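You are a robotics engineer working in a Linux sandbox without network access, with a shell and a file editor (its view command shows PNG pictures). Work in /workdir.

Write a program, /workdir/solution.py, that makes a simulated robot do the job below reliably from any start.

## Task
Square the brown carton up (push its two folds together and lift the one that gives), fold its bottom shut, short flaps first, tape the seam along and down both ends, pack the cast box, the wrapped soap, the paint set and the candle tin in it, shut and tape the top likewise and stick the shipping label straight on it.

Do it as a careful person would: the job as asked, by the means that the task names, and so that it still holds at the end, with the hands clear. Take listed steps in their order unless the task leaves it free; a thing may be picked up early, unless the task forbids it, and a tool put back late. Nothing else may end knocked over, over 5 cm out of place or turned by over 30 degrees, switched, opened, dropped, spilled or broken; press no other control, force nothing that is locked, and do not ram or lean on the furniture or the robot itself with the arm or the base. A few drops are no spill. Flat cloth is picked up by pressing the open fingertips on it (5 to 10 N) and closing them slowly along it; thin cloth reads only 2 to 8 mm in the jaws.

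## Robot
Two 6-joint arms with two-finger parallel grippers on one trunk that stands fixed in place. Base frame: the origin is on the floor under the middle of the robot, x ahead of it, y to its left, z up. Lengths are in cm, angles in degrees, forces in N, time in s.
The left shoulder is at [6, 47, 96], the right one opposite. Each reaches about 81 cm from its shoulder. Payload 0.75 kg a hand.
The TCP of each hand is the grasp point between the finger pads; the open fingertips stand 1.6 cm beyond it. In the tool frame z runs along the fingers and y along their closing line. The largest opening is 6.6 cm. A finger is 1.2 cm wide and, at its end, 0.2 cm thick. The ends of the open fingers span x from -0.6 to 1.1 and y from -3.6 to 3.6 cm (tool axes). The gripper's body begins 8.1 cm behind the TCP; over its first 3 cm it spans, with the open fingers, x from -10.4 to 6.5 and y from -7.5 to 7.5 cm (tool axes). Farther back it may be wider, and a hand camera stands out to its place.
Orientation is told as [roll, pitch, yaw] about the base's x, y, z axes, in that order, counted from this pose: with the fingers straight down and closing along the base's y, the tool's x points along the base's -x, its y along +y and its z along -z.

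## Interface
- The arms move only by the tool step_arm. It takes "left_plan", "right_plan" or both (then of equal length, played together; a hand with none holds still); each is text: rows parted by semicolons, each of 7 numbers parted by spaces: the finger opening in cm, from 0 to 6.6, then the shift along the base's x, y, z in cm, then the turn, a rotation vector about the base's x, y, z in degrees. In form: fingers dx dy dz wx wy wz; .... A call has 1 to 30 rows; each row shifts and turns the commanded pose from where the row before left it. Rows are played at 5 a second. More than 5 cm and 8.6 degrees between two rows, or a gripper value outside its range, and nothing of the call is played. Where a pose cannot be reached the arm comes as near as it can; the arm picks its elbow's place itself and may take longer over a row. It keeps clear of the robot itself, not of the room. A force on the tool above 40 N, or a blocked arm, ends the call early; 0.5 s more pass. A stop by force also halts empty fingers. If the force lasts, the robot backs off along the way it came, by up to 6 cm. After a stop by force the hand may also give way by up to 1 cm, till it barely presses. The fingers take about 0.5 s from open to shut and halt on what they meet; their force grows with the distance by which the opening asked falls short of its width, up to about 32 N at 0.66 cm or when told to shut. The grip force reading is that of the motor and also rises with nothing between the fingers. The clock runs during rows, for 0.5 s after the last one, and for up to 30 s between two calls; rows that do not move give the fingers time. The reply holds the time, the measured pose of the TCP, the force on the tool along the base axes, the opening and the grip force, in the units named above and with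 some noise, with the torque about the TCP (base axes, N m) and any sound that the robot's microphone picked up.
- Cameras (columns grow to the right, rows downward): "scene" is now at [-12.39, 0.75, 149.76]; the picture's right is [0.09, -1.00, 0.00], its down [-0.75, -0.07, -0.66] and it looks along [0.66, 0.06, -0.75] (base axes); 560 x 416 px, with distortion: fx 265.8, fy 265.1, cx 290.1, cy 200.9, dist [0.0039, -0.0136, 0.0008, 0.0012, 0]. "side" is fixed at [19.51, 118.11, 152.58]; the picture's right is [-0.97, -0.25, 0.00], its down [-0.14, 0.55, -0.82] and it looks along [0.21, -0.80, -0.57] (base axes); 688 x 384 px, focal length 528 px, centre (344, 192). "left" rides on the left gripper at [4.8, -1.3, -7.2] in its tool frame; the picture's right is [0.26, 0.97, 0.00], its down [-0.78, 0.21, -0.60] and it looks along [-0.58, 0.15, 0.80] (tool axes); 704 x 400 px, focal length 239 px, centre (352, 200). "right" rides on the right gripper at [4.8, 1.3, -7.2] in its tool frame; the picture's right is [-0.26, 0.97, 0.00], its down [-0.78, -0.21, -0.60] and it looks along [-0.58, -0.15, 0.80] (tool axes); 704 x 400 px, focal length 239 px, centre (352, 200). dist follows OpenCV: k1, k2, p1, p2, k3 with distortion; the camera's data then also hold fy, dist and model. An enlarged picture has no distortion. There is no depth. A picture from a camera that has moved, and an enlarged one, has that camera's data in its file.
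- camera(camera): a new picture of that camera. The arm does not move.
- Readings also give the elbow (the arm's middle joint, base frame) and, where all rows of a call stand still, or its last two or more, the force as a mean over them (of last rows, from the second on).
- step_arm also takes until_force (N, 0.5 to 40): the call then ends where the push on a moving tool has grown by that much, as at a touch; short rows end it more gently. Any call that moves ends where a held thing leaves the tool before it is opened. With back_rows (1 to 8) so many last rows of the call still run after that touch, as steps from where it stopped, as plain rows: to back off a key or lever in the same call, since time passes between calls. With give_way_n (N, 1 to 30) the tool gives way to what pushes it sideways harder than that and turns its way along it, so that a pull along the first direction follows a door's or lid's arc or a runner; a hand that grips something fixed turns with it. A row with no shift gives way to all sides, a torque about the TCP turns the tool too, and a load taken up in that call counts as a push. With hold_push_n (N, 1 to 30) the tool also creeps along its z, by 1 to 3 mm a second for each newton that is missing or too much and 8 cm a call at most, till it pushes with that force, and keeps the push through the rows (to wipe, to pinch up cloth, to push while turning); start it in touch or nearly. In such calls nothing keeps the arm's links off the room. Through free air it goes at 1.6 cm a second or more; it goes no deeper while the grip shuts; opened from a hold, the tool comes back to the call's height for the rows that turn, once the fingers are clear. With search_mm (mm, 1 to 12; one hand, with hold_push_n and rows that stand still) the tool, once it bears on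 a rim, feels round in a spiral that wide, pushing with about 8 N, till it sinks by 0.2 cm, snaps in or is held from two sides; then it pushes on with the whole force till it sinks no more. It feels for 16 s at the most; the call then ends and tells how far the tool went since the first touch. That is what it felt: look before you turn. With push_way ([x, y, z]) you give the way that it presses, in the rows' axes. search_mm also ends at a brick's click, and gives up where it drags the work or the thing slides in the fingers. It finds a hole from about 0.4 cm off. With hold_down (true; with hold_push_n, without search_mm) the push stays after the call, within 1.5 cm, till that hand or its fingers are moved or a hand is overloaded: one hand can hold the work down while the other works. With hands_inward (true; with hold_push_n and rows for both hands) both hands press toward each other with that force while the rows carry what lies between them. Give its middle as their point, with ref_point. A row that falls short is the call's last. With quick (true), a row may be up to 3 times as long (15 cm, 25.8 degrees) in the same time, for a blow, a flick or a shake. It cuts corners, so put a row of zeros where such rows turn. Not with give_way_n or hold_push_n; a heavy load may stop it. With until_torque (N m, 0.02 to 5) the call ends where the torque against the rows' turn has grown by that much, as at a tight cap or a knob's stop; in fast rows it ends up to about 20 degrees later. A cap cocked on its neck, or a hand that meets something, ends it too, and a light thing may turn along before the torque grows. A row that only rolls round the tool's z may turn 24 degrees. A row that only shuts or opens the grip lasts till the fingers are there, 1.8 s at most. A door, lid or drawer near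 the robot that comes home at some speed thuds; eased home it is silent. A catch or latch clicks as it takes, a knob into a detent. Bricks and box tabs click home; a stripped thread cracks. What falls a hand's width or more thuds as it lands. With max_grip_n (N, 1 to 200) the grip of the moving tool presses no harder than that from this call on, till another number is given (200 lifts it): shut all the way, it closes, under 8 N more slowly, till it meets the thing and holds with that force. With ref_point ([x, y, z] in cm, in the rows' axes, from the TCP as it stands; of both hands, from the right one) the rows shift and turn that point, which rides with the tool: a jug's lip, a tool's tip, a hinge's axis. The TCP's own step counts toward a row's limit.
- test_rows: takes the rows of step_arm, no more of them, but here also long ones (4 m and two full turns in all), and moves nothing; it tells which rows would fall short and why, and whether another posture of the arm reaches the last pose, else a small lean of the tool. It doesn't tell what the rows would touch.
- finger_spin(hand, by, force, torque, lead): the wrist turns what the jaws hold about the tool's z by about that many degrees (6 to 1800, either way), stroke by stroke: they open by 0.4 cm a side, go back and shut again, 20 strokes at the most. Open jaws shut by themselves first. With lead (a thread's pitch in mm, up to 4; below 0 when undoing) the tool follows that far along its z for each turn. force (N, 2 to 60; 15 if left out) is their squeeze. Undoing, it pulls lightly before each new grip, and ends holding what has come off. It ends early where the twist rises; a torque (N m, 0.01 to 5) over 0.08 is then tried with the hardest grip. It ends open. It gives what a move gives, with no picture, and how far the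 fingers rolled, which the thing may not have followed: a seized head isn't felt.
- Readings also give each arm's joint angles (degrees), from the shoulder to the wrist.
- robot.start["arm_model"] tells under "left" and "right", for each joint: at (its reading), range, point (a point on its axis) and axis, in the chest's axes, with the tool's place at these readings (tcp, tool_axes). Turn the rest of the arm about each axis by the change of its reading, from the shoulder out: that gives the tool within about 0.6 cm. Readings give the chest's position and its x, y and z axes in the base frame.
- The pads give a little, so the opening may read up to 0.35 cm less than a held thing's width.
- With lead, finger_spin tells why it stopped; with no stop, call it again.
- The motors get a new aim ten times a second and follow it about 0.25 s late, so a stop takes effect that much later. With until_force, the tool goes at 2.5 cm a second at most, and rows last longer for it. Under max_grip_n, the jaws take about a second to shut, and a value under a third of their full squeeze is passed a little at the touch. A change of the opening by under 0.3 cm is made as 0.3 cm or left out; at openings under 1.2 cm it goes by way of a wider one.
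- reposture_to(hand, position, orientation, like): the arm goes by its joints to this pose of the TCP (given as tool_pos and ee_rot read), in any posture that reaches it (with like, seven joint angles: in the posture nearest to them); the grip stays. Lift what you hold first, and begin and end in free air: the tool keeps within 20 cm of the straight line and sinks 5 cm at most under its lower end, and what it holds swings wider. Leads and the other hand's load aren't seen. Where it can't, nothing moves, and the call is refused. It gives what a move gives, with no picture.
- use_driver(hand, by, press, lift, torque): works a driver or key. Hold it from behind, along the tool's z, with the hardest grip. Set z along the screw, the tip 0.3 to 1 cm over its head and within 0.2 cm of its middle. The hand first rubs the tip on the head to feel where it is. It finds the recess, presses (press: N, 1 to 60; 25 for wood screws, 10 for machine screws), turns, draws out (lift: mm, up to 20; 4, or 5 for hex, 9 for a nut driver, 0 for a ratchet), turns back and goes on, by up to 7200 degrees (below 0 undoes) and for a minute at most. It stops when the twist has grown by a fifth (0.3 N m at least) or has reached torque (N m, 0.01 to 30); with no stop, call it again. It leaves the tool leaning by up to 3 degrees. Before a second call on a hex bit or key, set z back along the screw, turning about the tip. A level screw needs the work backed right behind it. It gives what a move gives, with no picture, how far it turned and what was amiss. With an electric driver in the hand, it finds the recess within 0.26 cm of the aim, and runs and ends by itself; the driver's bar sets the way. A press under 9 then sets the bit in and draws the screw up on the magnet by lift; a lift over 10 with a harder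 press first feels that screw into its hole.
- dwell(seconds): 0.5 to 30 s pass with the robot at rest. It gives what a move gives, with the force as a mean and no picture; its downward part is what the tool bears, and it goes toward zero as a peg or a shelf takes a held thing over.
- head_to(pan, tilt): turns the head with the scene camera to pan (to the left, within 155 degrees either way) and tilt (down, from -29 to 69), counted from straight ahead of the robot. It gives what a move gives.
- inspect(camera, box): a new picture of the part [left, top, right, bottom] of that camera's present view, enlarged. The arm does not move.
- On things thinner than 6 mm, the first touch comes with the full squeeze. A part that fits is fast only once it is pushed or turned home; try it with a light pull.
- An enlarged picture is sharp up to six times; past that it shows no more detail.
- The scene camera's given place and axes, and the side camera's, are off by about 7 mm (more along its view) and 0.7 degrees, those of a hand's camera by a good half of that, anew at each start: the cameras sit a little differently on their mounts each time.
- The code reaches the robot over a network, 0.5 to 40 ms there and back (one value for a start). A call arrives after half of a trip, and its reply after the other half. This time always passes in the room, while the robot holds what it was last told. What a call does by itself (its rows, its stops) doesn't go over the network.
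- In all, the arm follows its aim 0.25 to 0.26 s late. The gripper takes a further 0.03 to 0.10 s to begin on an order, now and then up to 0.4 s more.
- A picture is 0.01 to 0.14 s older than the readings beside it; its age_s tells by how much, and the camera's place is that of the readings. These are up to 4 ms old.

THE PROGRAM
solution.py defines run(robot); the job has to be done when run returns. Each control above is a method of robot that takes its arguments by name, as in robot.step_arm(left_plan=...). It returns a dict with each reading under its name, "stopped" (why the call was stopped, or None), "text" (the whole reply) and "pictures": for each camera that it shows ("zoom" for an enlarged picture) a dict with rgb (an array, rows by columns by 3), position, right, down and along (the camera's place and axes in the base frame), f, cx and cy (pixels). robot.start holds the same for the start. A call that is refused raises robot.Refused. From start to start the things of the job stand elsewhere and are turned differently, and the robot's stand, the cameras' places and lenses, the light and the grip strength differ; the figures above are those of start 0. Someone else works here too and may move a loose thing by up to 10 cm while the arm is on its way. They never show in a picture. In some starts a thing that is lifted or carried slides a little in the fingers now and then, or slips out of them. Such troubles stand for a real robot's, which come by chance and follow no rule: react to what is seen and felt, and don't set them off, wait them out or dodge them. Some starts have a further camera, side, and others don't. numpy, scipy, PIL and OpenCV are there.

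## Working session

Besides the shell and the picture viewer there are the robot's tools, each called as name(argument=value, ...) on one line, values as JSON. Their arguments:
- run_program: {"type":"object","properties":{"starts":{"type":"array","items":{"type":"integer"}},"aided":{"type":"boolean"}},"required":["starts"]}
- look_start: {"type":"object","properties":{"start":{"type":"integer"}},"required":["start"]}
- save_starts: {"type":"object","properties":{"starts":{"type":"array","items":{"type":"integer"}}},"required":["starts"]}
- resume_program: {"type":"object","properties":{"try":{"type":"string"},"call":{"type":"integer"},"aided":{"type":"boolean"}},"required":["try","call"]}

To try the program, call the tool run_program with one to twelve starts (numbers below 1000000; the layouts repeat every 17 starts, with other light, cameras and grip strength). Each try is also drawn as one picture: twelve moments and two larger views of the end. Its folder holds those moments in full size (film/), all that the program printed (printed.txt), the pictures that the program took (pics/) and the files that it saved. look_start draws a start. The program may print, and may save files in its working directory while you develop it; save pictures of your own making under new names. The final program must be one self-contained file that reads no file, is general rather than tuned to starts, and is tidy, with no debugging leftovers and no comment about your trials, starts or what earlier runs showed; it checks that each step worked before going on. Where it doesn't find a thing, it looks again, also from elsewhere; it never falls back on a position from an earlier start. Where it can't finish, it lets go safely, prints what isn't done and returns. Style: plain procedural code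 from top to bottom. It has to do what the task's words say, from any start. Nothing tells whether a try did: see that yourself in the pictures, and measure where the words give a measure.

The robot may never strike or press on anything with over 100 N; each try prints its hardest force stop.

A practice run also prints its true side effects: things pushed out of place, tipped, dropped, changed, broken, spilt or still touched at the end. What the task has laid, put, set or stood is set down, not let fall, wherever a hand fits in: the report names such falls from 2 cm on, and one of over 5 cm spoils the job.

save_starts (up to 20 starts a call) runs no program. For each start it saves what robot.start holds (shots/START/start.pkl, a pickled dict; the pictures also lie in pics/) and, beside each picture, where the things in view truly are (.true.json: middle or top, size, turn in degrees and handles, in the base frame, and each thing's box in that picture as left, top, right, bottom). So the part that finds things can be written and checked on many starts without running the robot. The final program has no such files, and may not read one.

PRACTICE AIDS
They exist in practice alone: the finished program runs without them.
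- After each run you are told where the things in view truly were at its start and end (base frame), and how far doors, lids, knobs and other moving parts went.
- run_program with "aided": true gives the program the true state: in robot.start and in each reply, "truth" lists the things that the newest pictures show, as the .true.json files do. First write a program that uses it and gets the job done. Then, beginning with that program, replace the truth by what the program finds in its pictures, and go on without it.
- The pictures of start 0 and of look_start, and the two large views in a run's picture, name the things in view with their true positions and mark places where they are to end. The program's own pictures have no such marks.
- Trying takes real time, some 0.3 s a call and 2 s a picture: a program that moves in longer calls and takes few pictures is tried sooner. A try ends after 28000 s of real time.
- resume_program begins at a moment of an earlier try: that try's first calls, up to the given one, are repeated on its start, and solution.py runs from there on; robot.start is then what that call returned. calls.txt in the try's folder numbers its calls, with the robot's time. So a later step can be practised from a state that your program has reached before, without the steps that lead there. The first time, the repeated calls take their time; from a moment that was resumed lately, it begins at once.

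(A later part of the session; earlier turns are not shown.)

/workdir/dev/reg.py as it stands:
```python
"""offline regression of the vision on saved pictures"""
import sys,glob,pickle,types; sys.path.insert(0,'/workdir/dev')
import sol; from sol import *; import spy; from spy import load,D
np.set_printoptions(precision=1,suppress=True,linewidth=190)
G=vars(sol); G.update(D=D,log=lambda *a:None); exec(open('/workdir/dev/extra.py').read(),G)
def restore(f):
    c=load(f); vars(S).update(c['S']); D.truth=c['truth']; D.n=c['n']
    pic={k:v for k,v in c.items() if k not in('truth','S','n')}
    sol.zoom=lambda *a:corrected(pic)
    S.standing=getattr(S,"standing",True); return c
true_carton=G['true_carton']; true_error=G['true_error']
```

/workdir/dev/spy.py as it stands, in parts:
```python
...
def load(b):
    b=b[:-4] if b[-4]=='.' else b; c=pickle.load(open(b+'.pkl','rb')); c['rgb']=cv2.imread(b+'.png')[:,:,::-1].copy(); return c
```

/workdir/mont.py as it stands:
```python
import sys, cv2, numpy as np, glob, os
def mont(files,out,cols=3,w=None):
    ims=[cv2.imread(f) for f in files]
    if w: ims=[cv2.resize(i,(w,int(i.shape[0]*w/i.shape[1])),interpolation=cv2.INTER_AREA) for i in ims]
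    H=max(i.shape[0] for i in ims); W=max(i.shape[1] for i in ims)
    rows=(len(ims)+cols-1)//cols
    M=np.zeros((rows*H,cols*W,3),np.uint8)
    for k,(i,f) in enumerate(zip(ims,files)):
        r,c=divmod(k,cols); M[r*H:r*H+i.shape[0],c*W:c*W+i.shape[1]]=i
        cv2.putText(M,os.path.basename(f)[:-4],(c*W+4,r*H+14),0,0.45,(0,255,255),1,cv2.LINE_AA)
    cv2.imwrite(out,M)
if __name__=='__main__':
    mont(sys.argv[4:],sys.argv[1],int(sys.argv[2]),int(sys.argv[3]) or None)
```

```bash
cd /workdir && ls runs/084_*/my/*_r_* ; python3 mont.py v/a.png 3 520 $(ls runs/084_*/my/*_r_far*.png | head -12); for s in 209 218; do ./lgs 084_start$s 4 4 "carton \[\|again\|chose\|crease\|130\|long\|held\|pinch\|shift" 150; done
```

```text
runs/084_start206/my/164_r_far_wall_shot-shut_and_tape.pkl
runs/084_start206/my/164_r_far_wall_shot-shut_and_tape.png
runs/084_start207/my/169_r_far_wall_shot-shut_and_tape.pkl
runs/084_start207/my/169_r_far_wall_shot-shut_and_tape.png
runs/084_start207/my/229_r_far_wall_shot-shut_and_tape.pkl
runs/084_start207/my/229_r_far_wall_shot-shut_and_tape.png
runs/084_start207/my/277_r_far_wall_shot-shut_and_tape.pkl
runs/084_start207/my/277_r_far_wall_shot-shut_and_tape.png
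runs/084_start209/my/153_r_far_wall_shot-shut_and_tape.pkl
runs/084_start209/my/153_r_far_wall_shot-shut_and_tape.png
runs/084_start213/my/154_r_far_wall_shot-shut_and_tape.pkl
runs/084_start213/my/154_r_far_wall_shot-shut_and_tape.png
runs/084_start213/my/202_r_far_wall_shot-shut_and_tape.pkl
runs/084_start213/my/202_r_far_wall_shot-shut_and_tape.png
runs/084_start218/my/148_r_far_wall_shot-shut_and_tape.pkl
runs/084_start218/my/148_r_far_wall_shot-shut_and_tape.png
runs/084_start220/my/185_r_far_wall_shot-shut_and_tape.pkl
runs/084_start220/my/185_r_far_wall_shot-shut_and_tape.png
runs/084_start220/my/244_r_far_wall_shot-shut_and_tape.pkl
runs/084_start220/my/244_r_far_wall_shot-shut_and_tape.png
runs/084_start220/my/321_r_far_wall_shot-shut_and_tape.pkl
runs/084_start220/my/321_r_far_wall_shot-shut_and_tape.png
 68 == 4 shutting and taping the bottom t=140 wall=270
105 gun r e(-0.2,-0.1,-0.3) F(2,-1,5) w2.0 lw=90
108 saw0.79 true (-32.5,29.2,-4.9) -est (0.4,0.1,0.2) dR (-8,-7,0) slip (-6,-7,0) (0.4,-0.2,0.7)
112 saw0.51 true (-14.6,0.6,1.0) -est (0.4,0.3,0.1) dR (-9,-6,-0) slip (-6,-7,0) (0.4,-0.2,0.7)
114 pre true (-14.2,-0.7,-5.3) -est (0.2,0.0,0.0) dR (-5,-6,1) T0.01 C (-0.3,-0.2,-0.6) 
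115 (-10,-2.6,-8) true (-12.6,-0.1,-3.8) -est (-1.0,0.4,-0.3) dR (-8,-7,4) T0.63 C (-0.3,-0.2,-0.6) 
118 saw0.56 true (-15.8,-0.5,2.0) -est (0.5,0.2,-0.0) dR (-7,-7,3) slip (-8,-7,2) (0.5,0.0,0.7)
120 pre true (-14.0,-0.6,-5.1) -est (0.6,0.3,0.1) dR (-8,-7,2) T0.07 C (-0.3,-0.2,-0.6) 
121 ! stroke<stick_to_far_end ['heard: rip']
121 (-9.1,-2.6,-8) true (-12.6,0.3,-3.8) -est (-0.4,0.5,-0.2) dR (-11,-7,5) T1.30 C (-0.3,-0.2,-0.6) r
122 ! stroke<tape_seam ['heard: rip']
122 (-11,2.8,0) true (-11.1,-0.9,2.1) -est (0.1,0.4,-0.1) dR (-8,-7,3) T-0.02 C (-0.3,-0.2,-0.6) r
123 saw0.52 true (-11.1,-0.9,2.1) -est (0.1,0.4,-0.1) dR (-8,-7,3) slip (-8,-7,2) (0.5,0.0,0.7)
124 ! stroke<tape_seam ['heard: rip, rip']
124 (-4,-0.4,8) true (-4.2,-0.6,1.0) -est (0.6,0.7,-0.1) dR (-8,-8,2) T0.02 C (-0.3,-0.2,-0.6) rr
128 saw0.57 true (-4.2,-0.5,1.0) -est (-0.0,0.1,-0.3) dR (-8,-8,2) slip (-8,-9,1) (0.3,0.1,0.7)
129 ! stroke<tape_seam ['heard: rip, rip']
129 (3.5,-0.4,10) true (2.5,-0.9,1.1) -est (-0.1,0.3,-0.3) dR (-9,-8,3) T0.10 C (-0.3,-0.1,-0.3) rr
131 ! stroke<tape_seam ['heard: rip, rip']
131 (10.6,-0.4,10) true (9.9,-0.9,1.1) -est (-0.1,0.3,-0.3) dR (-9,-9,3) T-0.08 C (-0.3,-0.1,-0.3) rr
133 pinned l e(-0.3,-0.4,1.5) F(5,-4,16) | (31.6,-11.2,86.4) -20 90
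135 (13.9,1.5,75) true (14.4,-0.4,0.4) -est (0.6,0.5,-1.4) dR (-5,-10,-2) T-0.50 C (-0.3,-0.1,-0.3) 
136 saw0.48 true (14.4,-0.4,0.4) -est (0.6,0.5,-1.4) dR (-5,-10,-2) slip (-8,-9,1) (0.3,0.1,0.7)
137 near true (14.2,0.1,-2.8) -est (0.8,0.5,-1.6) dR (-4,-10,-2) T-0.40 C (-0.3,-0.1,-0.3) 
138 ! stroke<tape_seam ['heard: rip']
138 (10.6,-3.6,71) true (12.6,0.7,-5.8) -est (1.2,1.3,-2.1) dR (-2,-13,-3) T-0.76 C (-0.1,-0.2,-0.3) r
139 ! stroke<tape_seam ['heard: snap']
139 (16,8,35) true (18.4,0.7,6.6) -est (2.2,1.5,-1.2) dR (-2,-14,-3) T-0.23 C (-0.1,-0.2,-0.3) s
151 tape [0.76 0.74 0.73 0.71 0.69 0.68 0.65 0.63 0.6 0.56 0.53] [0.57 0.52 0.43 0.36 0.3 ]
154 == END t=346 wall=769 | (31.8,-11.3,86.4) -20 90
 69 == 4 shutting and taping the bottom t=145 wall=265
106 gun r e(-0.3,0.1,-0.2) F(0,-1,4) w2.2 kbf=89 | (31.5,-10.8,86.4) -21 90
109 saw0.75 true (-33.9,26.7,-6.0) -est (0.3,-0.3,-0.2) dR (-8,-5,1) slip (-9,-4,1) (0.2,-0.1,0.4)
113 saw0.49 true (-14.5,1.2,1.1) -est (0.7,-0.2,0.1) dR (-8,-4,0) slip (-9,-4,1) (0.2,-0.1,0.4)
115 pre true (-14.2,0.0,-5.1) -est (0.8,0.2,-0.0) dR (-11,-5,0) T0.06 C (-0.6,0.2,0.9) 
116 ! stroke<stick_to_far_end ['heard: rip']
116 (-10,-2.6,-8) true (-12.8,0.1,-3.9) -est (-0.5,-0.0,-0.3) dR (-8,-5,4) T0.88 C (-0.6,0.2,0.9) r
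117 ! stroke<tape_seam ['heard: rip']
117 (-11,2.8,0) true (-11.7,-0.9,1.8) -est (-0.3,-0.2,-0.2) dR (-8,-4,3) T-0.05 C (-0.6,0.2,0.9) r
118 saw0.39 true (-11.7,-0.9,1.8) -est (-0.3,-0.2,-0.2) dR (-8,-4,3) slip (-9,-4,1) (0.2,-0.1,0.4)
119 ! stroke<tape_seam ['heard: rip, rip']
119 (-4,-0.4,8) true (-4.9,-0.1,1.1) -est (0.0,0.8,0.1) dR (-10,-6,2) T-0.02 C (-0.6,0.2,0.9) rr
123 saw0.50 true (-4.9,0.0,1.0) -est (-0.1,0.8,0.1) dR (-12,-6,2) slip (-9,-4,1) (0.2,-0.1,0.4)
124 ! stroke<tape_seam ['heard: rip, rip']
124 (3.5,-0.4,10) true (2.3,-0.2,1.1) -est (-0.1,0.8,0.2) dR (-10,-6,3) T0.00 C (-0.6,0.3,0.9) rr
125 saw0.42 true (2.3,-0.2,1.1) -est (-0.1,0.8,0.2) dR (-10,-6,3) slip (-9,-4,1) (0.2,-0.1,0.4)
126 ! stroke<tape_seam ['heard: rip, rip']
126 (10.6,-0.4,10) true (9.7,-0.2,1.1) -est (-0.0,1.0,0.2) dR (-10,-6,2) T-0.01 C (-0.6,0.3,0.9) rr
128 pinned l e(-0.4,-0.6,1.9) F(4,-4,19) | (31.5,-11.0,86.4) -21 90
131 saw0.61 true (14.1,-0.6,1.5) -est (0.8,0.0,0.9) dR (-7,-5,-1) slip (-7,-7,-2) (0.8,-0.1,0.1)
132 near true (13.7,-0.3,-0.5) -est (0.8,0.2,0.8) dR (-8,-6,-1) T-0.46 C (-0.7,0.2,0.9) 
133 ! stroke<tape_seam ['heard: rip']
133 (10.6,-3.6,71) true (12.3,0.5,-4.4) -est (1.7,1.0,-0.8) dR (-1,-10,-5) T-0.72 C (-0.7,0.2,0.9) r
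134 ! stroke<tape_seam ['heard: snap']
134 (16,8,35) true (17.7,0.2,7.7) -est (2.2,1.2,-0.0) dR (-2,-10,-6) T-0.21 C (-0.7,0.2,0.9) s
146 tape [0.77 0.76 0.74 0.72 0.71 0.69 0.67 0.65 0.61 0.59 0.55] [0.58 0.53 0.48 0.43 0.41]
149 == END t=337 wall=709 | (31.5,-10.8,86.4) -21 90
```

View /workdir/v/a.png

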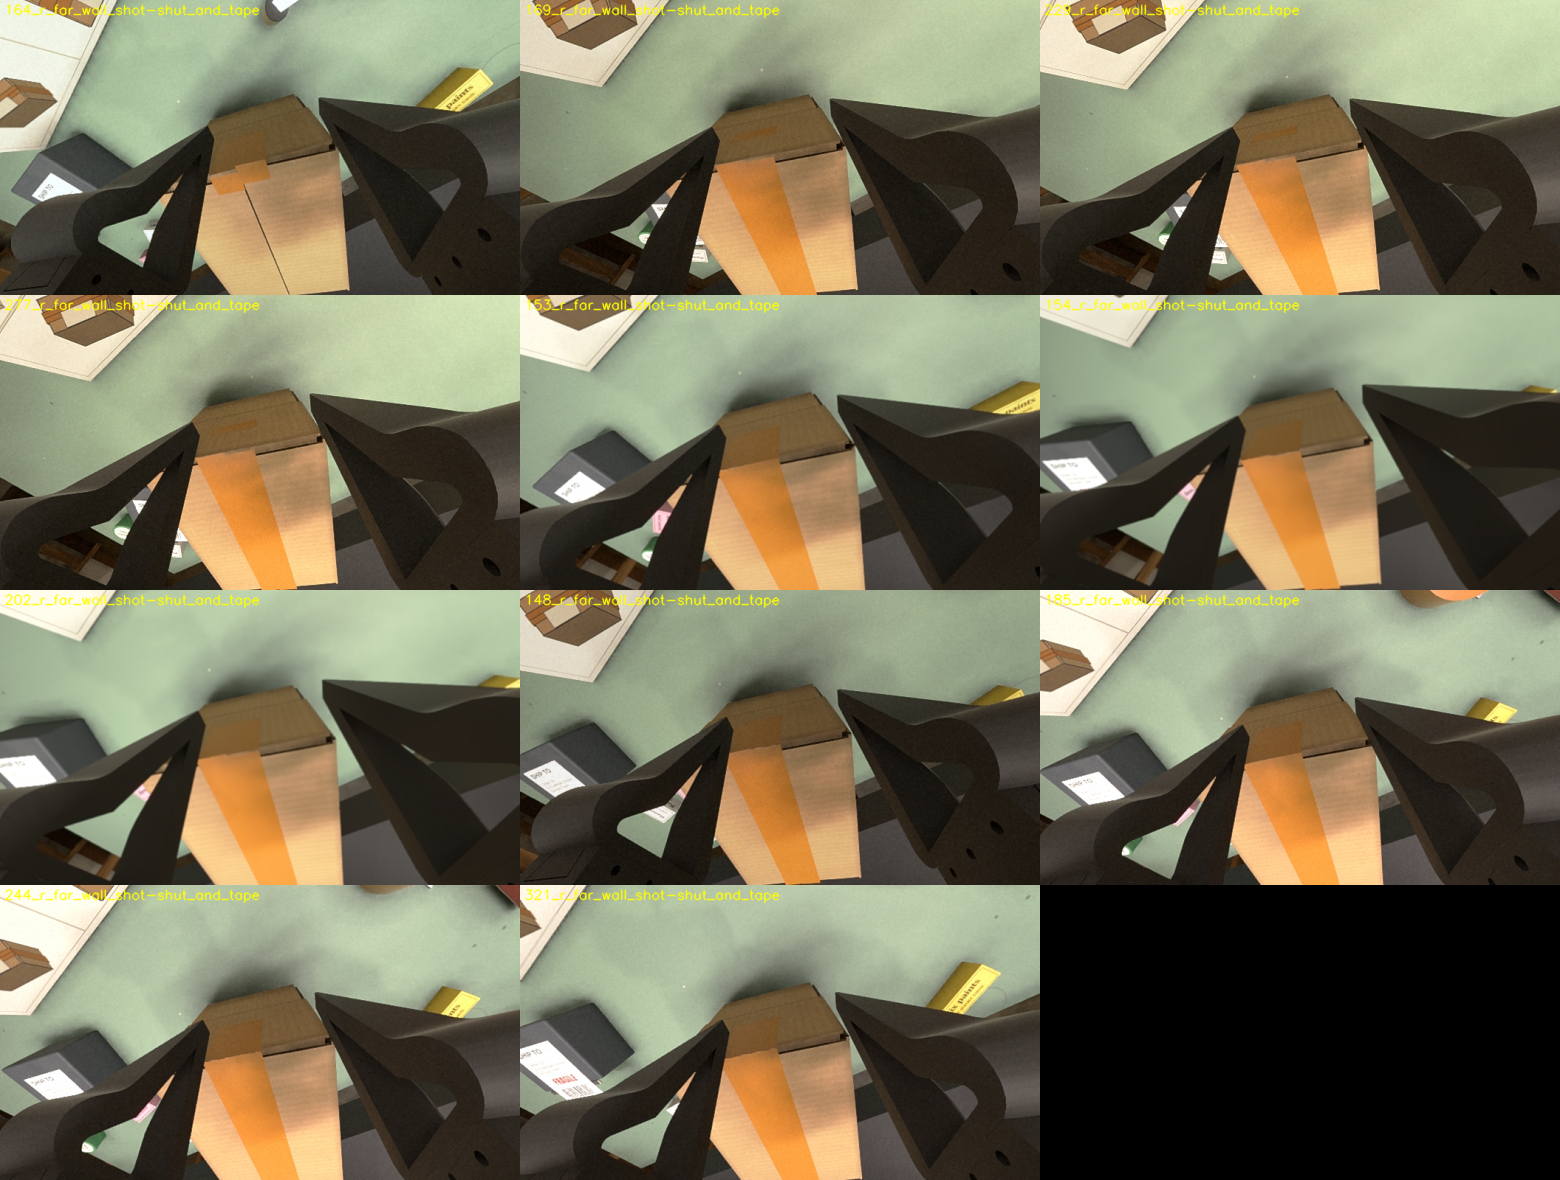

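```bash
cd /workdir && ./lgs 084_start207 4 4 "carton \[\|again\|chose\|crease\|130\|long\|held\|pinch\|shift\|! stroke\|(3.5\|(10.6,-0.4" 130
```

```text
 92 == 4 shutting and taping the bottom t=232 wall=450
127 gun r e(-0.1,-0.1,-0.1) F(-0,-0,5) w2.2 kbf=89 | (32.3,-15.1,86.4) -28 90
134 saw0.46 true (-14.7,1.3,1.4) -est (-0.3,-0.1,-0.2) dR (2,0,0) slip (-0,0,0) (0.8,0.0,-0.3)
136 pre true (-14.2,-0.6,-5.5) -est (-0.3,-0.8,-0.1) dR (7,1,0) T0.04 C (0.5,0.2,0.3) 
137 (-10,-2.6,-8) true (-12.8,0.4,-4.3) -est (-1.6,0.1,-0.6) dR (0,-0,4) T0.80 C (0.5,0.2,0.3) r
138 (-11,2.8,0) true (-11.2,-0.4,1.7) -est (-0.5,0.0,-0.3) dR (1,-0,1) T-0.07 C (0.5,0.2,0.3) 
139 saw0.44 true (-11.2,-0.4,1.7) -est (-0.5,0.0,-0.3) dR (1,-0,1) slip (-0,0,0) (0.8,0.0,-0.3)
140 (-4,-0.4,8) true (-4.7,0.0,1.1) -est (-0.5,0.6,-0.4) dR (-1,-2,1) T0.09 C (0.6,0.2,0.3) srrr
144 saw0.56 true (-4.6,0.1,1.1) -est (-0.9,-0.3,-0.5) dR (-1,-2,1) slip (-0,-2,-1) (0.6,-0.1,-0.2)
146 saw0.57 true (2.2,-1.2,1.1) -est (-1.0,-0.6,-0.9) dR (1,-3,1) slip (0,-3,-1) (0.3,-0.1,-0.2)
149 pinned l e(-0.4,-0.5,1.5) F(9,-7,17) | (32.3,-15.2,86.4) -28 90
151 (13.9,1.5,75) true (13.2,-0.4,1.7) -est (-1.4,0.1,0.1) dR (-1,-5,0) T-0.53 C (0.5,-0.1,0.4) 
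152 saw0.69 true (13.1,-0.4,1.7) -est (-0.5,-0.2,-0.1) dR (-1,-5,0) slip (-2,-5,-0) (1.1,0.2,-0.5)
153 near true (13.7,-0.4,-1.4) -est (-0.6,-0.2,-0.0) dR (-1,-5,0) T-0.52 C (0.5,-0.1,0.4) 
154 (10.6,-3.6,71) true (12.5,0.3,-5.1) -est (0.1,0.8,-1.2) dR (1,-9,-3) T-0.61 C (1.1,-0.6,1.4) rr
155 (16,8,35) true (18.1,-0.3,7.1) -est (0.7,0.7,-0.6) dR (1,-8,-3) T-0.25 C (1.1,-0.6,1.4) s
167 tape [0.69 0.66 0.66 0.64 0.62 0.58 0.57 0.57 0.55 0.52 0.5 ] [0.15 0.11 0.08 0.07 0.06]
174 pinned l e(-0.4,-0.4,1.5) F(6,-5,15) | (33.0,-15.8,86.4) -27 90
179 gun r e(-0.2,0.2,-0.2) F(0,-0,4) w2.2 | (33.0,-15.8,86.4) -27 90
182 saw0.81 true (-37.3,32.4,-8.0) -est (-0.3,-0.4,0.2) dR (1,-1,-0) slip (-0,-0,0) (0.7,0.0,-0.3)
186 saw0.49 true (-14.7,1.0,1.3) -est (-0.4,0.0,-0.1) dR (1,-1,1) slip (-0,-0,0) (0.7,0.0,-0.3)
188 pre true (-14.1,-0.6,-5.3) -est (-0.4,-0.4,-0.1) dR (5,-0,1) T0.10 C (0.6,-0.0,-0.4) s
189 (-10,-2.6,-8) true (-12.9,0.2,-4.3) -est (-2.1,0.2,-0.7) dR (-2,-1,6) T0.72 C (0.6,-0.0,-0.4) 
192 saw0.59 true (-14.7,-0.1,1.7) -est (-0.6,-0.3,-0.3) dR (-0,-1,1) slip (-0,-1,-0) (0.7,-0.1,-0.0)
194 pre true (-14.5,-0.5,-5.5) -est (-0.6,-0.2,-0.3) dR (-3,-1,1) T0.04 C (0.6,-0.0,-0.4) 
195 (-9.1,-2.6,-8) true (-12.7,-0.2,-4.4) -est (-2.6,-0.1,-0.9) dR (-4,-1,7) T0.73 C (0.6,-0.0,-0.4) 
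198 saw0.57 true (-15.4,-1.1,1.5) -est (-1.0,-0.3,-0.5) dR (-0,-0,1) slip (-1,-0,-0) (0.7,-0.2,-0.1)
200 pre true (-14.7,-2.4,-5.9) -est (-1.0,-1.3,-0.6) dR (7,1,2) T0.06 C (0.6,-0.0,-0.4) 
201 (-8.8,-2.6,-8) true (-12.7,-1.9,-4.6) -est (-2.8,-1.1,-1.1) dR (4,1,7) T0.88 C (0.5,-0.0,-0.4) r
202 (-11,2.8,0) true (-11.1,-1.3,1.2) -est (-0.9,-0.8,-0.9) dR (-2,1,1) T-0.08 C (0.5,-0.0,-0.4) 
203 saw0.48 true (-11.0,-1.3,1.2) -est (-0.9,-0.8,-0.9) dR (-1,1,1) slip (-1,-0,-0) (0.7,-0.2,-0.1)
204 (-4,-0.4,8) true (-4.7,-1.5,1.1) -est (-0.8,-0.5,-0.8) dR (1,-0,1) T0.17 C (0.5,-0.0,-0.4) srr
206 saw0.56 true (-4.6,-1.4,1.1) -est (-1.6,-0.7,-1.2) dR (1,-0,1) slip (-0,-1,-3) (0.4,-0.1,-0.1)
208 saw0.56 true (1.2,-1.0,1.1) -est (-1.4,-0.5,-1.2) dR (-0,-2,1) slip (-2,-3,-1) (0.3,-0.1,-0.2)
211 (13.9,1.5,75) true (13.3,0.0,1.5) -est (-1.9,0.2,-0.1) dR (-1,-5,-0) T-0.55 C (0.6,-0.1,-0.2) r
212 saw0.64 true (13.3,0.0,1.5) -est (-0.6,-0.3,-0.2) dR (-1,-5,-0) slip (-2,-5,-1) (1.5,0.2,-0.4)
213 near true (13.2,0.1,-1.5) -est (-0.7,-0.1,-0.2) dR (-1,-6,-0) T-0.38 C (0.6,-0.1,-0.2) r
214 (10.6,-3.6,71) true (12.4,0.2,-4.7) -est (-0.1,0.7,-1.0) dR (1,-8,-2) T-0.65 C (1.5,-0.5,1.8) rr
215 (16,8,35) true (18.4,-0.2,7.0) -est (0.7,0.7,-0.6) dR (1,-8,-3) T-0.25 C (1.5,-0.5,1.8) s
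227 tape [0.7 0.68 0.67 0.65 0.63 0.59 0.58 0.58 0.56 0.53 0.51] [0.18 0.12 0.1 0.1 0.09]
234 pinned l e(-0.5,-0.5,1.5) F(9,-8,16) | (34.1,-16.4,86.4) -25 90
239 gun r e(-0.1,0.2,-0.3) F(-2,0,1) w2.2 | (34.1,-16.4,86.4) -25 90
242 saw0.80 true (-35.9,33.1,-7.5) -est (-0.3,-0.6,0.5) dR (-2,-1,0) slip (-0,-1,-0) (0.6,0.0,-0.2)
246 saw0.50 true (-14.7,1.2,1.3) -est (-0.5,0.0,-0.0) dR (-1,-1,1) slip (-0,-1,-0) (0.6,0.0,-0.2)
248 pre true (-14.4,-0.6,-5.2) -est (-0.4,-0.5,0.0) dR (5,-0,0) T0.09 C (0.5,0.0,-0.1) s
249 (-10,-2.6,-8) true (-12.7,-0.2,-4.1) -est (-1.8,-0.1,-0.5) dR (1,-1,5) T0.79 C (0.5,0.0,-0.1) r
250 (-11,2.8,0) true (-11.1,-0.3,1.7) -est (-0.8,0.2,-0.3) dR (0,-1,2) T-0.16 C (0.5,0.0,-0.1) 
251 saw0.61 true (-11.1,-0.3,1.7) -est (-0.1,-0.2,0.1) dR (0,-1,2) slip (-0,-1,2) (0.8,-0.0,-0.0)
252 (-4,-0.4,8) true (-3.2,-0.5,1.1) -est (0.3,0.3,0.0) dR (0,-3,0) T-0.12 C (0.5,0.0,-0.1) srrr
254 saw0.62 true (-3.2,-0.5,1.1) -est (-0.3,-0.3,-0.2) dR (0,-3,0) slip (-1,-3,1) (0.7,-0.1,-0.2)
256 saw0.60 true (3.1,-1.0,1.1) -est (-0.9,-0.5,-0.6) dR (0,-3,1) slip (-0,-4,-1) (0.3,-0.0,-0.2)
259 (13.9,1.5,75) true (13.7,-0.4,1.8) -est (-1.2,-0.1,0.1) dR (-1,-5,0) T-0.56 C (0.5,0.0,-0.1) 
260 saw0.57 true (13.7,-0.4,1.8) -est (-0.7,2.5,-0.2) dR (-1,-5,0) slip (7,2,1) (0.8,0.1,-0.2)
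261 near true (13.7,2.3,-1.3) -est (-0.4,2.6,-0.1) dR (-1,-5,-0) T-0.40 C (0.5,0.0,-0.1) 
262 (10.6,-3.6,71) true (12.6,2.4,-4.3) -est (0.3,3.0,-0.7) dR (1,-6,-3) T-0.53 C (1.4,-0.4,2.9) 
263 (16,8,35) true (18.0,1.4,7.6) -est (0.6,2.8,-0.2) dR (1,-6,-2) T-0.25 C (1.4,-0.4,2.9) s
275 tape [0.7 0.69 0.67 0.65 0.63 0.6 0.58 0.58 0.57 0.53 0.51] [0.21 0.18 0.15 0.14 0.15]
278 == END t=668 wall=1663 | (35.3,-17.0,86.4) -22 90
```

```bash
cd /workdir && ls runs/084_start207/my/ | grep -E "^(134|139|152|167|126|260)" ; python3 mont.py v/a.png 3 520 runs/084_start207/my/134_z*.png runs/084_start207/my/139_z*.png runs/084_start207/my/152_z*.png runs/084_start207/my/167_z*.png runs/084_start207/my/12[34]_z*.png runs/084_start207/my/260_z*.png
```

```text
134_z_view-see_gun.pkl
134_z_view-see_gun.png
139_z_view-see_gun.pkl
139_z_view-see_gun.png
152_z_view-see_gun.pkl
152_z_view-see_gun.png
167_z_tape_seen-shut_and_tape.pkl
167_z_tape_seen-shut_and_tape.png
260_z_view-see_gun.pkl
260_z_view-see_gun.png
```

View /workdir/v/a.png

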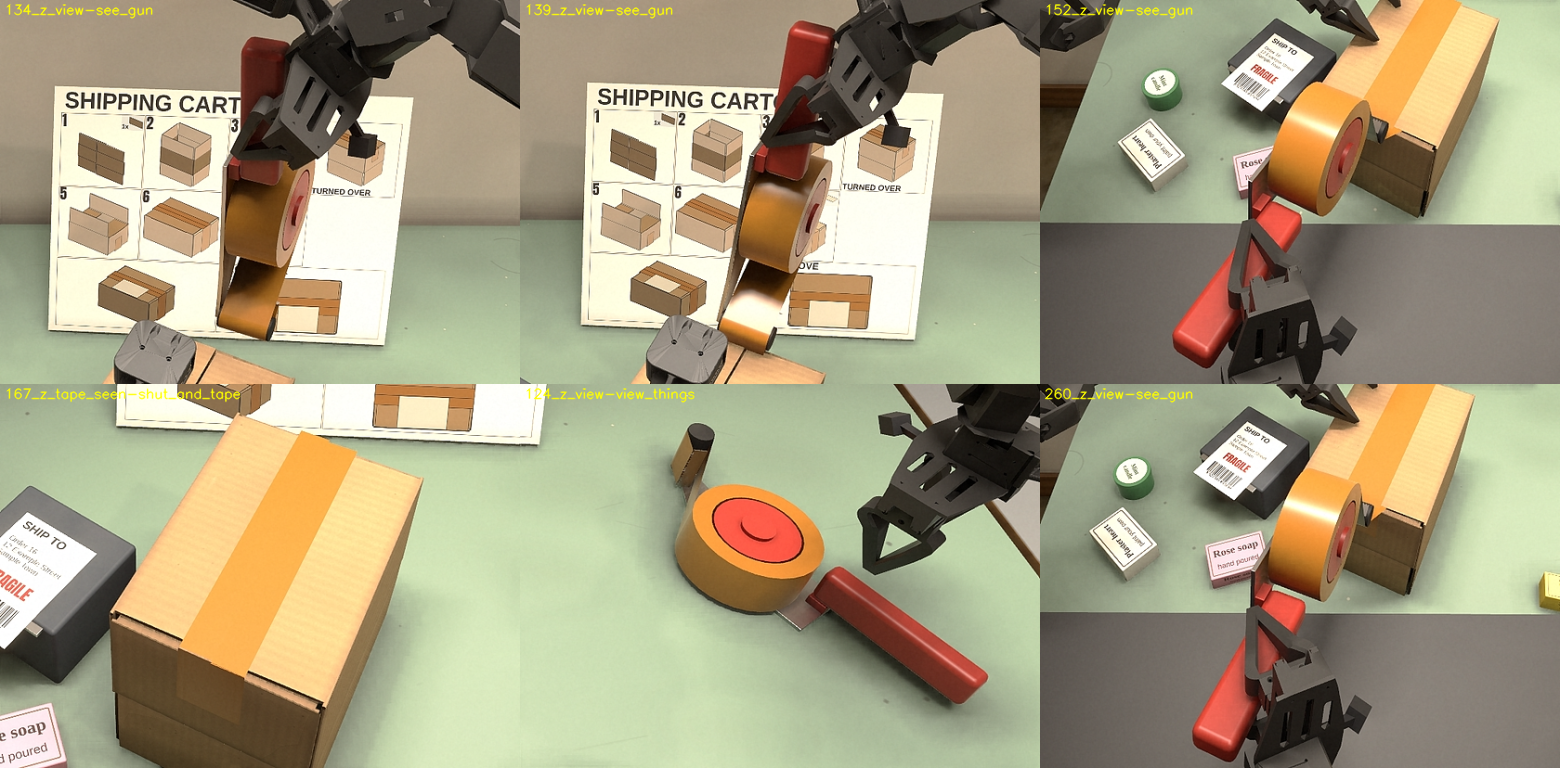

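```bash
cd /workdir && python3 - <<'E'
import pickle,glob,numpy as np
for f in sorted(glob.glob('runs/08[24]*/hist.pkl')):
    H=pickle.load(open(f,'rb'))
    g=[h['r']['right_gripper_force'] for h in H if 'stroke' in h['who'] and 'right_gripper_force' in h['r']]
    if g: print(f[5:17],'%.1f'%np.median(g),end='; ')
print()
H=pickle.load(open('runs/084_start206/hist.pkl','rb'))
for h in H:
    if 130<=h['n']<=144 and 'right_width' in h['r']: print(h['n'],h['who'],h['r']['right_width'],h['r']['right_gripper_force'],h['r']['right_tool_pos'],h['r']['right_ee_rot'],(h['kw'].get('right_plan') or '')[:6],h['kw'].get('max_grip_n'))
E
cat /tmp/g2.py; cat /tmp/p2.py
```

```text
082_start187 33.0; 082_start189 22.0; 082_start191 33.1; 082_start192 33.0; 082_start197 31.9; 082_start202 32.9; 082_start203 33.0; 084_start206 25.0; 084_start207 28.8; 084_start209 32.9; 084_start213 31.7; 084_start218 32.0; 084_start220 25.7; 
130 stroke<tape_seam 2.09 24.3 [49.2, -8.58, 112.68] [9.5, -46.5, 51.4] 0.000  None
132 stroke<tape_seam 2.66 24.3 [41.43, -6.36, 110.15] [-11.0, -46.8, 67.9] 0.000  None
133 lift<tape_seam 2.13 24.8 [40.48, -5.67, 110.25] [-7.0, -47.4, 64.0]  None
134 tape_seam<shut_and_tape 2.13 24.7 [40.44, -5.7, 110.33] [-7.0, -47.5, 64.0]  None
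137 stroke<tape_seam 2.7 24.2 [32.25, 0.81, 111.2] [-22.3, -45.9, 85.4] 0.000  None
138 back_off<tape_seam 1.98 24.5 [31.9, 1.51, 120.49] [-19.3, -45.8, 83.5] 0.000  None
139 lift<tape_seam 1.98 25.7 [31.9, 1.52, 120.51] [-19.3, -45.8, 83.5]  None
140 travel<park 1.98 25.7 [31.9, 1.58, 120.55] [-19.2, -45.9, 83.4]  None
141 travel<put_back 2.01 24.8 [44.24, -25.3, 112.24] [16.7, -7.3, -47.1] 0.000  None
142 travel<put_back 0.0 20.2 [39.07, -44.29, 99.33] [-4.6, -3.1, -140.8] 0.000  None
143 put_back<lay_gun_down 0.0 19.8 [39.3, -44.05, 79.42] [-2.1, -0.5, -141.7] 0.000  None
144 jaws<put_back 6.57 0.1 [39.13, -44.06, 79.42] [-2.3, -0.8, -141.9] 6.600  200
import sys,time; sys.path.insert(0,"/workdir/dev")
from reg import *
R=[]; fa=sol.fit_at
def fit_at(*a,**k):
    global FIT; FIT=fa(*a,**k); return FIT
sol.fit_at=fit_at; t0=time.time()
for f in sorted(glob.glob('/workdir/runs/084*/my/*see_gun*.png'))[int(sys.argv[1])::2]:
    c=restore(f)
    if D.truth['red tape gun']['n']!=D.n: continue
    first=not S.slip.any(); see_gun(18 if first else 4); F=gun_frames(S.slip); cc,Rg=G['true_gun'](F[:,:3]); Rc=rz(S.carton[2])
    e=(cc+Rg@ROLLER-placed(ROLLER,F))@Rc; ec=(cc-F[:,3])@Rc; R.append(np.r_[e,ec,FIT])
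    if FIT<0.6 or abs(e-(0.2,0.3,-0.1)).max()>0.9: print(f[22:33],e,ec,'%.2f'%FIT,S.slip)
R=np.array(R); print(len(R),'mean',R.mean(0).round(2).tolist(),'sd',R.std(0).round(2).tolist(),'t %.1f'%((time.time()-t0)/len(R)))
import sys; sys.path.insert(0,'/workdir/dev')
from world import *
OUT=[]
def shift(place,meanwhile=None):
    note_carton(place); OUT.append('>%s%.1f'%(str(place.round(0).astype(int)).replace(' ',',').replace(',,',','),ROOMS[-1]))
    if meanwhile: note_carton(left=-61)
def pick(name):
    h=S.berths[name][0]; hold,room=best_hold(holds_on(name,S.places[name]),S.carton); length,width,height=GOODS[name]
    S.load[h]=[(placed(cuboid(length, width, TABLE, TABLE + height), S.places[name]) - hold[0]) @ hold[1]]
    OUT.append('%s(%.1f t%.0f'%(name[:3],room,np.degrees(np.arcsin(hold[1][2,1])))); forget(name)
def stow_(name):
    OUT.append('%.1f)'%stowing_room(name)(S.carton,-9)); S.load={h:[] for h in HANDS}; return True
sol.clear_of_trunk=lambda h,p: hand_points(p,6)[16:,0].min()>18.2
sol.shift_carton=shift; sol.pick_up=pick; sol.stow=stow_
for s in map(int,sys.argv[1:]):
    setup(s); t0=time.time(); S.flaps=dict(hinge=BOTTOM_UP,short=0,left=0,right=0); OUT.clear()
    note_carton(np.array([36+6*(s==0),-5,100.])); cl=place_for(closing_room,range(145,176,5)); r4=ROOMS[-1]
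    note_carton(cl,short=95,left=90,right=90); S.flaps['hinge']=UPRIGHT; m,e,d=plan_turning(); rf=ROOMS[-2:]
    note_carton(upright_place(e),short=0,left=0,right=0); pack()
    fin=place_for(finishing_room,range(145,176,5))
    print(s,'close',cl,'%.1f'%r4,'flip %.1f %.1f'%tuple(rf),*OUT,'fin',fin,'%.1f'%ROOMS[-1],'t%.0f'%(time.time()-t0),flush=True)
```

```bash
cd /workdir && python3 - <<'E'
import pickle,glob,numpy as np,re
for f in sorted(glob.glob('runs/08[124]*/hist.pkl')):
    H=pickle.load(open(f,'rb')); L=open(f.replace('hist.pkl','log.txt')).read().splitlines()
    byn={h['n']:h for h in H if 'left_ee_rot' in h['r']}
    out=[]; 
    for i,l in enumerate(L):
        w=l.split()
        if len(w)>1 and w[1]=='in':
            h=byn[int(w[0])]; tip,R=h['goal']['left']; last=(np.degrees(np.arcsin(-R[2,2])),re.findall(r'e\(([^)]*)\)',l),tip[2]-74,h['goal']['right'][0][2]-74,np.degrees(np.arcsin(-h['goal']['right'][1][2,2])))
        if len(w)>1 and (w[1]=='risen?' or (w[1]=='!' and 'raise_walls' in l)):
            out.append('dip%.0f l(%s) r(%s) z%.2f %.2f -> %s'%(last[0],*last[1],last[2],last[3],w[2] if w[1]!='!' else 'STOP'))
    print(f[5:17],'\n             '.join(out))
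E
```

```text
081_start170 dip41 l(-0.1,0.0,0.0) r(-0.0,-0.3,-0.2) z0.56 0.52 -> STOP
             dip41 l(0.1,0.2,-0.1) r(-0.1,-0.1,0.1) z0.49 0.62 -> STOP
081_start171 
081_start172 
081_start173 
081_start174 
081_start175 
081_start176 
081_start177 
082_start187 dip68 l(0.2,0.4,-0.2) r(0.3,-0.5,-0.1) z0.26 0.37 -> 1.00
082_start189 dip68 l(0.1,0.4,-0.0) r(0.1,-0.4,-0.2) z0.67 0.80 -> 1.00
082_start190 dip68 l(-0.1,0.2,-0.2) r(-0.0,-0.5,-0.2) z0.59 0.47 -> 1.00
082_start191 dip68 l(0.1,0.5,-0.2) r(0.3,-0.5,-0.2) z0.64 0.79 -> 0.00
             dip68 l(0.1,0.4,-0.2) r(0.3,-0.5,-0.2) z0.61 0.76 -> 0.00
             dip68 l(0.4,0.4,0.2) r(0.6,-0.5,-0.2) z0.63 0.78 -> 0.62
082_start192 dip68 l(0.3,0.2,0.1) r(0.3,-0.6,-0.1) z0.30 0.55 -> STOP
             dip68 l(-0.1,-0.0,0.0) r(0.2,-0.7,-0.1) z0.48 0.48 -> 1.00
082_start197 dip41 l(-0.2,0.2,-0.2) r(-0.1,-0.7,-0.1) z0.77 0.54 -> 1.00
082_start202 dip68 l(0.2,0.2,-0.2) r(0.1,-0.5,0.1) z0.69 0.53 -> 1.00
082_start203 dip68 l(0.1,0.3,-0.2) r(0.4,-0.6,-0.1) z0.40 0.38 -> 1.00
084_start204 dip68 l(0.1,0.4,-0.0) r(0.3,-0.6,-0.1) z0.32 0.38 -> 1.00
084_start206 dip68 l(0.2,0.3,0.0) r(-0.1,-0.4,-0.2) z0.69 0.83 -> 1.00
084_start207 dip68 l(-0.2,0.0,0.2) r(-0.2,-0.8,-0.6) z0.42 0.88 -> 0.12
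             dip68 l(0.0,0.3,-0.2) r(-0.3,-0.7,-0.4) z0.42 0.43 -> 1.00
             dip68 l(0.0,0.3,-0.2) r(-0.3,-0.7,-0.4) z0.42 0.43 -> STOP
             dip68 l(0.1,0.1,-0.2) r(0.0,-0.2,-0.2) z0.45 6.21 -> STOP
084_start209 dip68 l(0.2,0.4,-0.2) r(0.2,-0.4,-0.1) z0.34 0.53 -> 1.00
084_start213 dip41 l(0.1,0.2,-0.1) r(0.5,-0.7,-0.2) z0.63 0.63 -> 1.00
084_start214 dip41 l(-0.1,0.2,0.1) r(0.3,-0.5,-0.1) z0.78 0.53 -> 0.12
             dip41 l(-0.2,0.2,-0.1) r(0.2,-0.6,-0.1) z0.78 0.66 -> STOP
             dip41 l(-0.1,0.3,-0.1) r(0.4,-0.5,-0.1) z0.74 0.65 -> STOP
             dip41 l(-0.2,0.4,-0.2) r(0.2,-0.5,-0.1) z0.79 0.53 -> 0.50
             dip41 l(-0.2,0.4,-0.2) r(0.1,-0.5,-0.2) z0.79 0.62 -> 1.00
084_start218 dip68 l(0.3,0.2,-0.1) r(0.4,-0.6,-0.1) z0.64 0.49 -> 1.00
084_start220 dip68 l(0.0,-0.0,0.1) r(0.5,-0.8,-0.1) z0.43 0.41 -> 0.00
             dip68 l(0.1,0.3,0.1) r(0.5,-0.5,-0.1) z0.42 0.41 -> 0.00
             dip68 l(-0.0,0.1,-0.2) r(0.4,-0.7,-0.1) z0.40 0.39 -> 1.00
```

```bash
cd /workdir && python3 mont.py v/a.png 4 390 runs/084_start214/my/*walls_have*.png runs/084_start207/my/*walls_have*.png runs/084_start220/my/*walls_have*.png runs/082_start191/my/*walls_have*.png runs/084_start209/my/*walls_have*.png; ./lgs 084_start207 2 2 "" 170 | head -40
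```

```text
 30 == 2 squaring the carton up t=35 wall=91
 31 tube 2 err [-0.43 -0.06 -0.28] 1.00 | (39.5,-15.3,74.2) -64 0
 31 chose (array([ 39.07, -15.36, 25.72]), array([ 42.98, -23.47, 4.72]), -2) room -0.6
 34 down l e(-0.1,-0.1,0.3) F(-4,8,6) w0.0 r e(0.1,0.3,0.4) F(-7,2,8) | (39.5,-15.3,74.2) -64 0
 36 in l e(-0.2,0.0,0.2) F(-9,16,7) w0.0 r e(-0.2,-0.6,-0.6) F(10,-5,-4) | (39.5,-15.1,74.2) -65 0
 37 in l e(-0.2,0.0,0.2) F(-9,17,8) w0.0 r e(-0.2,-0.8,-0.6) F(10,-8,-4) | (39.5,-15.2,74.2) -65 0
 39 risen? 0.12 | (39.1,-14.5,77.6) -65 19
 40 risen l e(-0.2,0.0,-0.7) F(6,-10,-3) w0.0 r e(0.1,-0.0,-0.0) F(-7,2,2) | (39.3,-14.7,74.2) -65 0
 43 tube 2 err [-0.44 -0.07 -0.05] 1.00 | (39.3,-14.7,74.2) -65 0
 43 chose (array([ 38.86, -14.77, 24.95]), array([ 42.65, -22.93, 4.95]), 1) room -0.5
 46 down l e(0.2,0.1,0.3) F(-7,9,8) w0.0 r e(-0.0,0.0,0.1) F(-2,0,2) | (39.3,-14.7,74.2) -65 0
 48 in l e(0.0,0.3,-0.2) F(-8,14,4) w0.0 r e(-0.3,-0.7,-0.4) F(9,-6,-4) | (39.2,-14.5,74.2) -65 0
 50 risen? 1.00 lw=54 | (39.0,-14.8,74.2) -67 0
 51 ! raise_walls<square_up ['left hand out of reach, approached as far as the arm can: row 11 (row 11: joint 2 at its end (1 is at the shoulder); short by 0.7 cm and 1.0
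 51 risen l e(0.0,0.0,0.0) F(-12,17,2) w0.0 r e(0.0,0.0,0.0) F(7,-5,-0) lw=54 | (42.3,-20.5,74.2) -82 0
 55 tube 22 err [-0.95 0.17 -0.01] 0.98 | (41.2,-20.7,74.2) -89 0
 55 chose (array([ 40.25, -20.53, 0.99]), array([ 40.31, -23.52, 0.99]), -2) room -0.1
 58 down l e(0.2,-0.1,0.3) F(-6,8,4) w0.0 r e(0.1,-0.2,0.1) F(1,-1,2) lw=18 | (41.2,-20.7,74.2) -89 0
 60 in l e(0.1,0.1,-0.2) F(-8,12,1) w0.0 r e(0.0,-0.2,-0.2) F(3,-1,-4) lw=21 | (41.1,-20.5,74.2) -89 0
 62 ! raise_walls<square_up ['left hand out of reach, approached as far as the arm can: row 4 (row 4: joint 2 at its end (1 is at the shoulder); short by 0.8 cm and 1.0 d
 62 risen l e(0.0,0.0,0.0) F(-11,18,1) w0.0 r e(0.0,0.0,0.0) F(6,-3,-2) lw=47 | (41.2,-22.7,75.0) -89 3
 66 tube 22 err [-0.57 0.04 0.51] 0.99 | (41.0,-22.0,74.2) -89 0
 66 chose (array([ 40.43, -21.96, 1.51]), array([ 40.43, -21.96, 4.51]), -2) room 0.0
 69 down l e(0.0,-0.1,0.3) F(-4,5,4) w0.0 r e(-0.4,-0.0,-0.0) F(1,0,3) lw=21 | (41.0,-22.0,74.2) -89 0
 71 in l e(-0.1,0.0,-0.1) F(-10,14,2) w0.0 r e(-0.6,-0.0,-0.3) F(6,-3,-4) lw=21 | (41.0,-22.1,74.2) -89 0
 73 risen l e(0.3,0.3,-0.1) F(4,-2,-2) w0.0 r e(0.2,-0.1,0.6) F(-5,-4,9) lw=94 | (41.7,-21.9,74.2) -85 0
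 74 left r e(0.2,-0.0,0.6) F(-5,-3,9) lw=94 | (41.7,-21.9,74.2) -85 0
 75 136 r e(0.0,-0.3,0.7) F(-8,-8,13) lw=135 | (41.8,-22.7,74.2) -85 0
 75 chose [ 40.11 -17.98 4.51] room 1.1
 81 tube 90 err [-0.55 0.38 0.51] 0.94 | (41.6,-18.8,74.2) -86 0
 81 == 3 standing it on end t=196 wall=378
```

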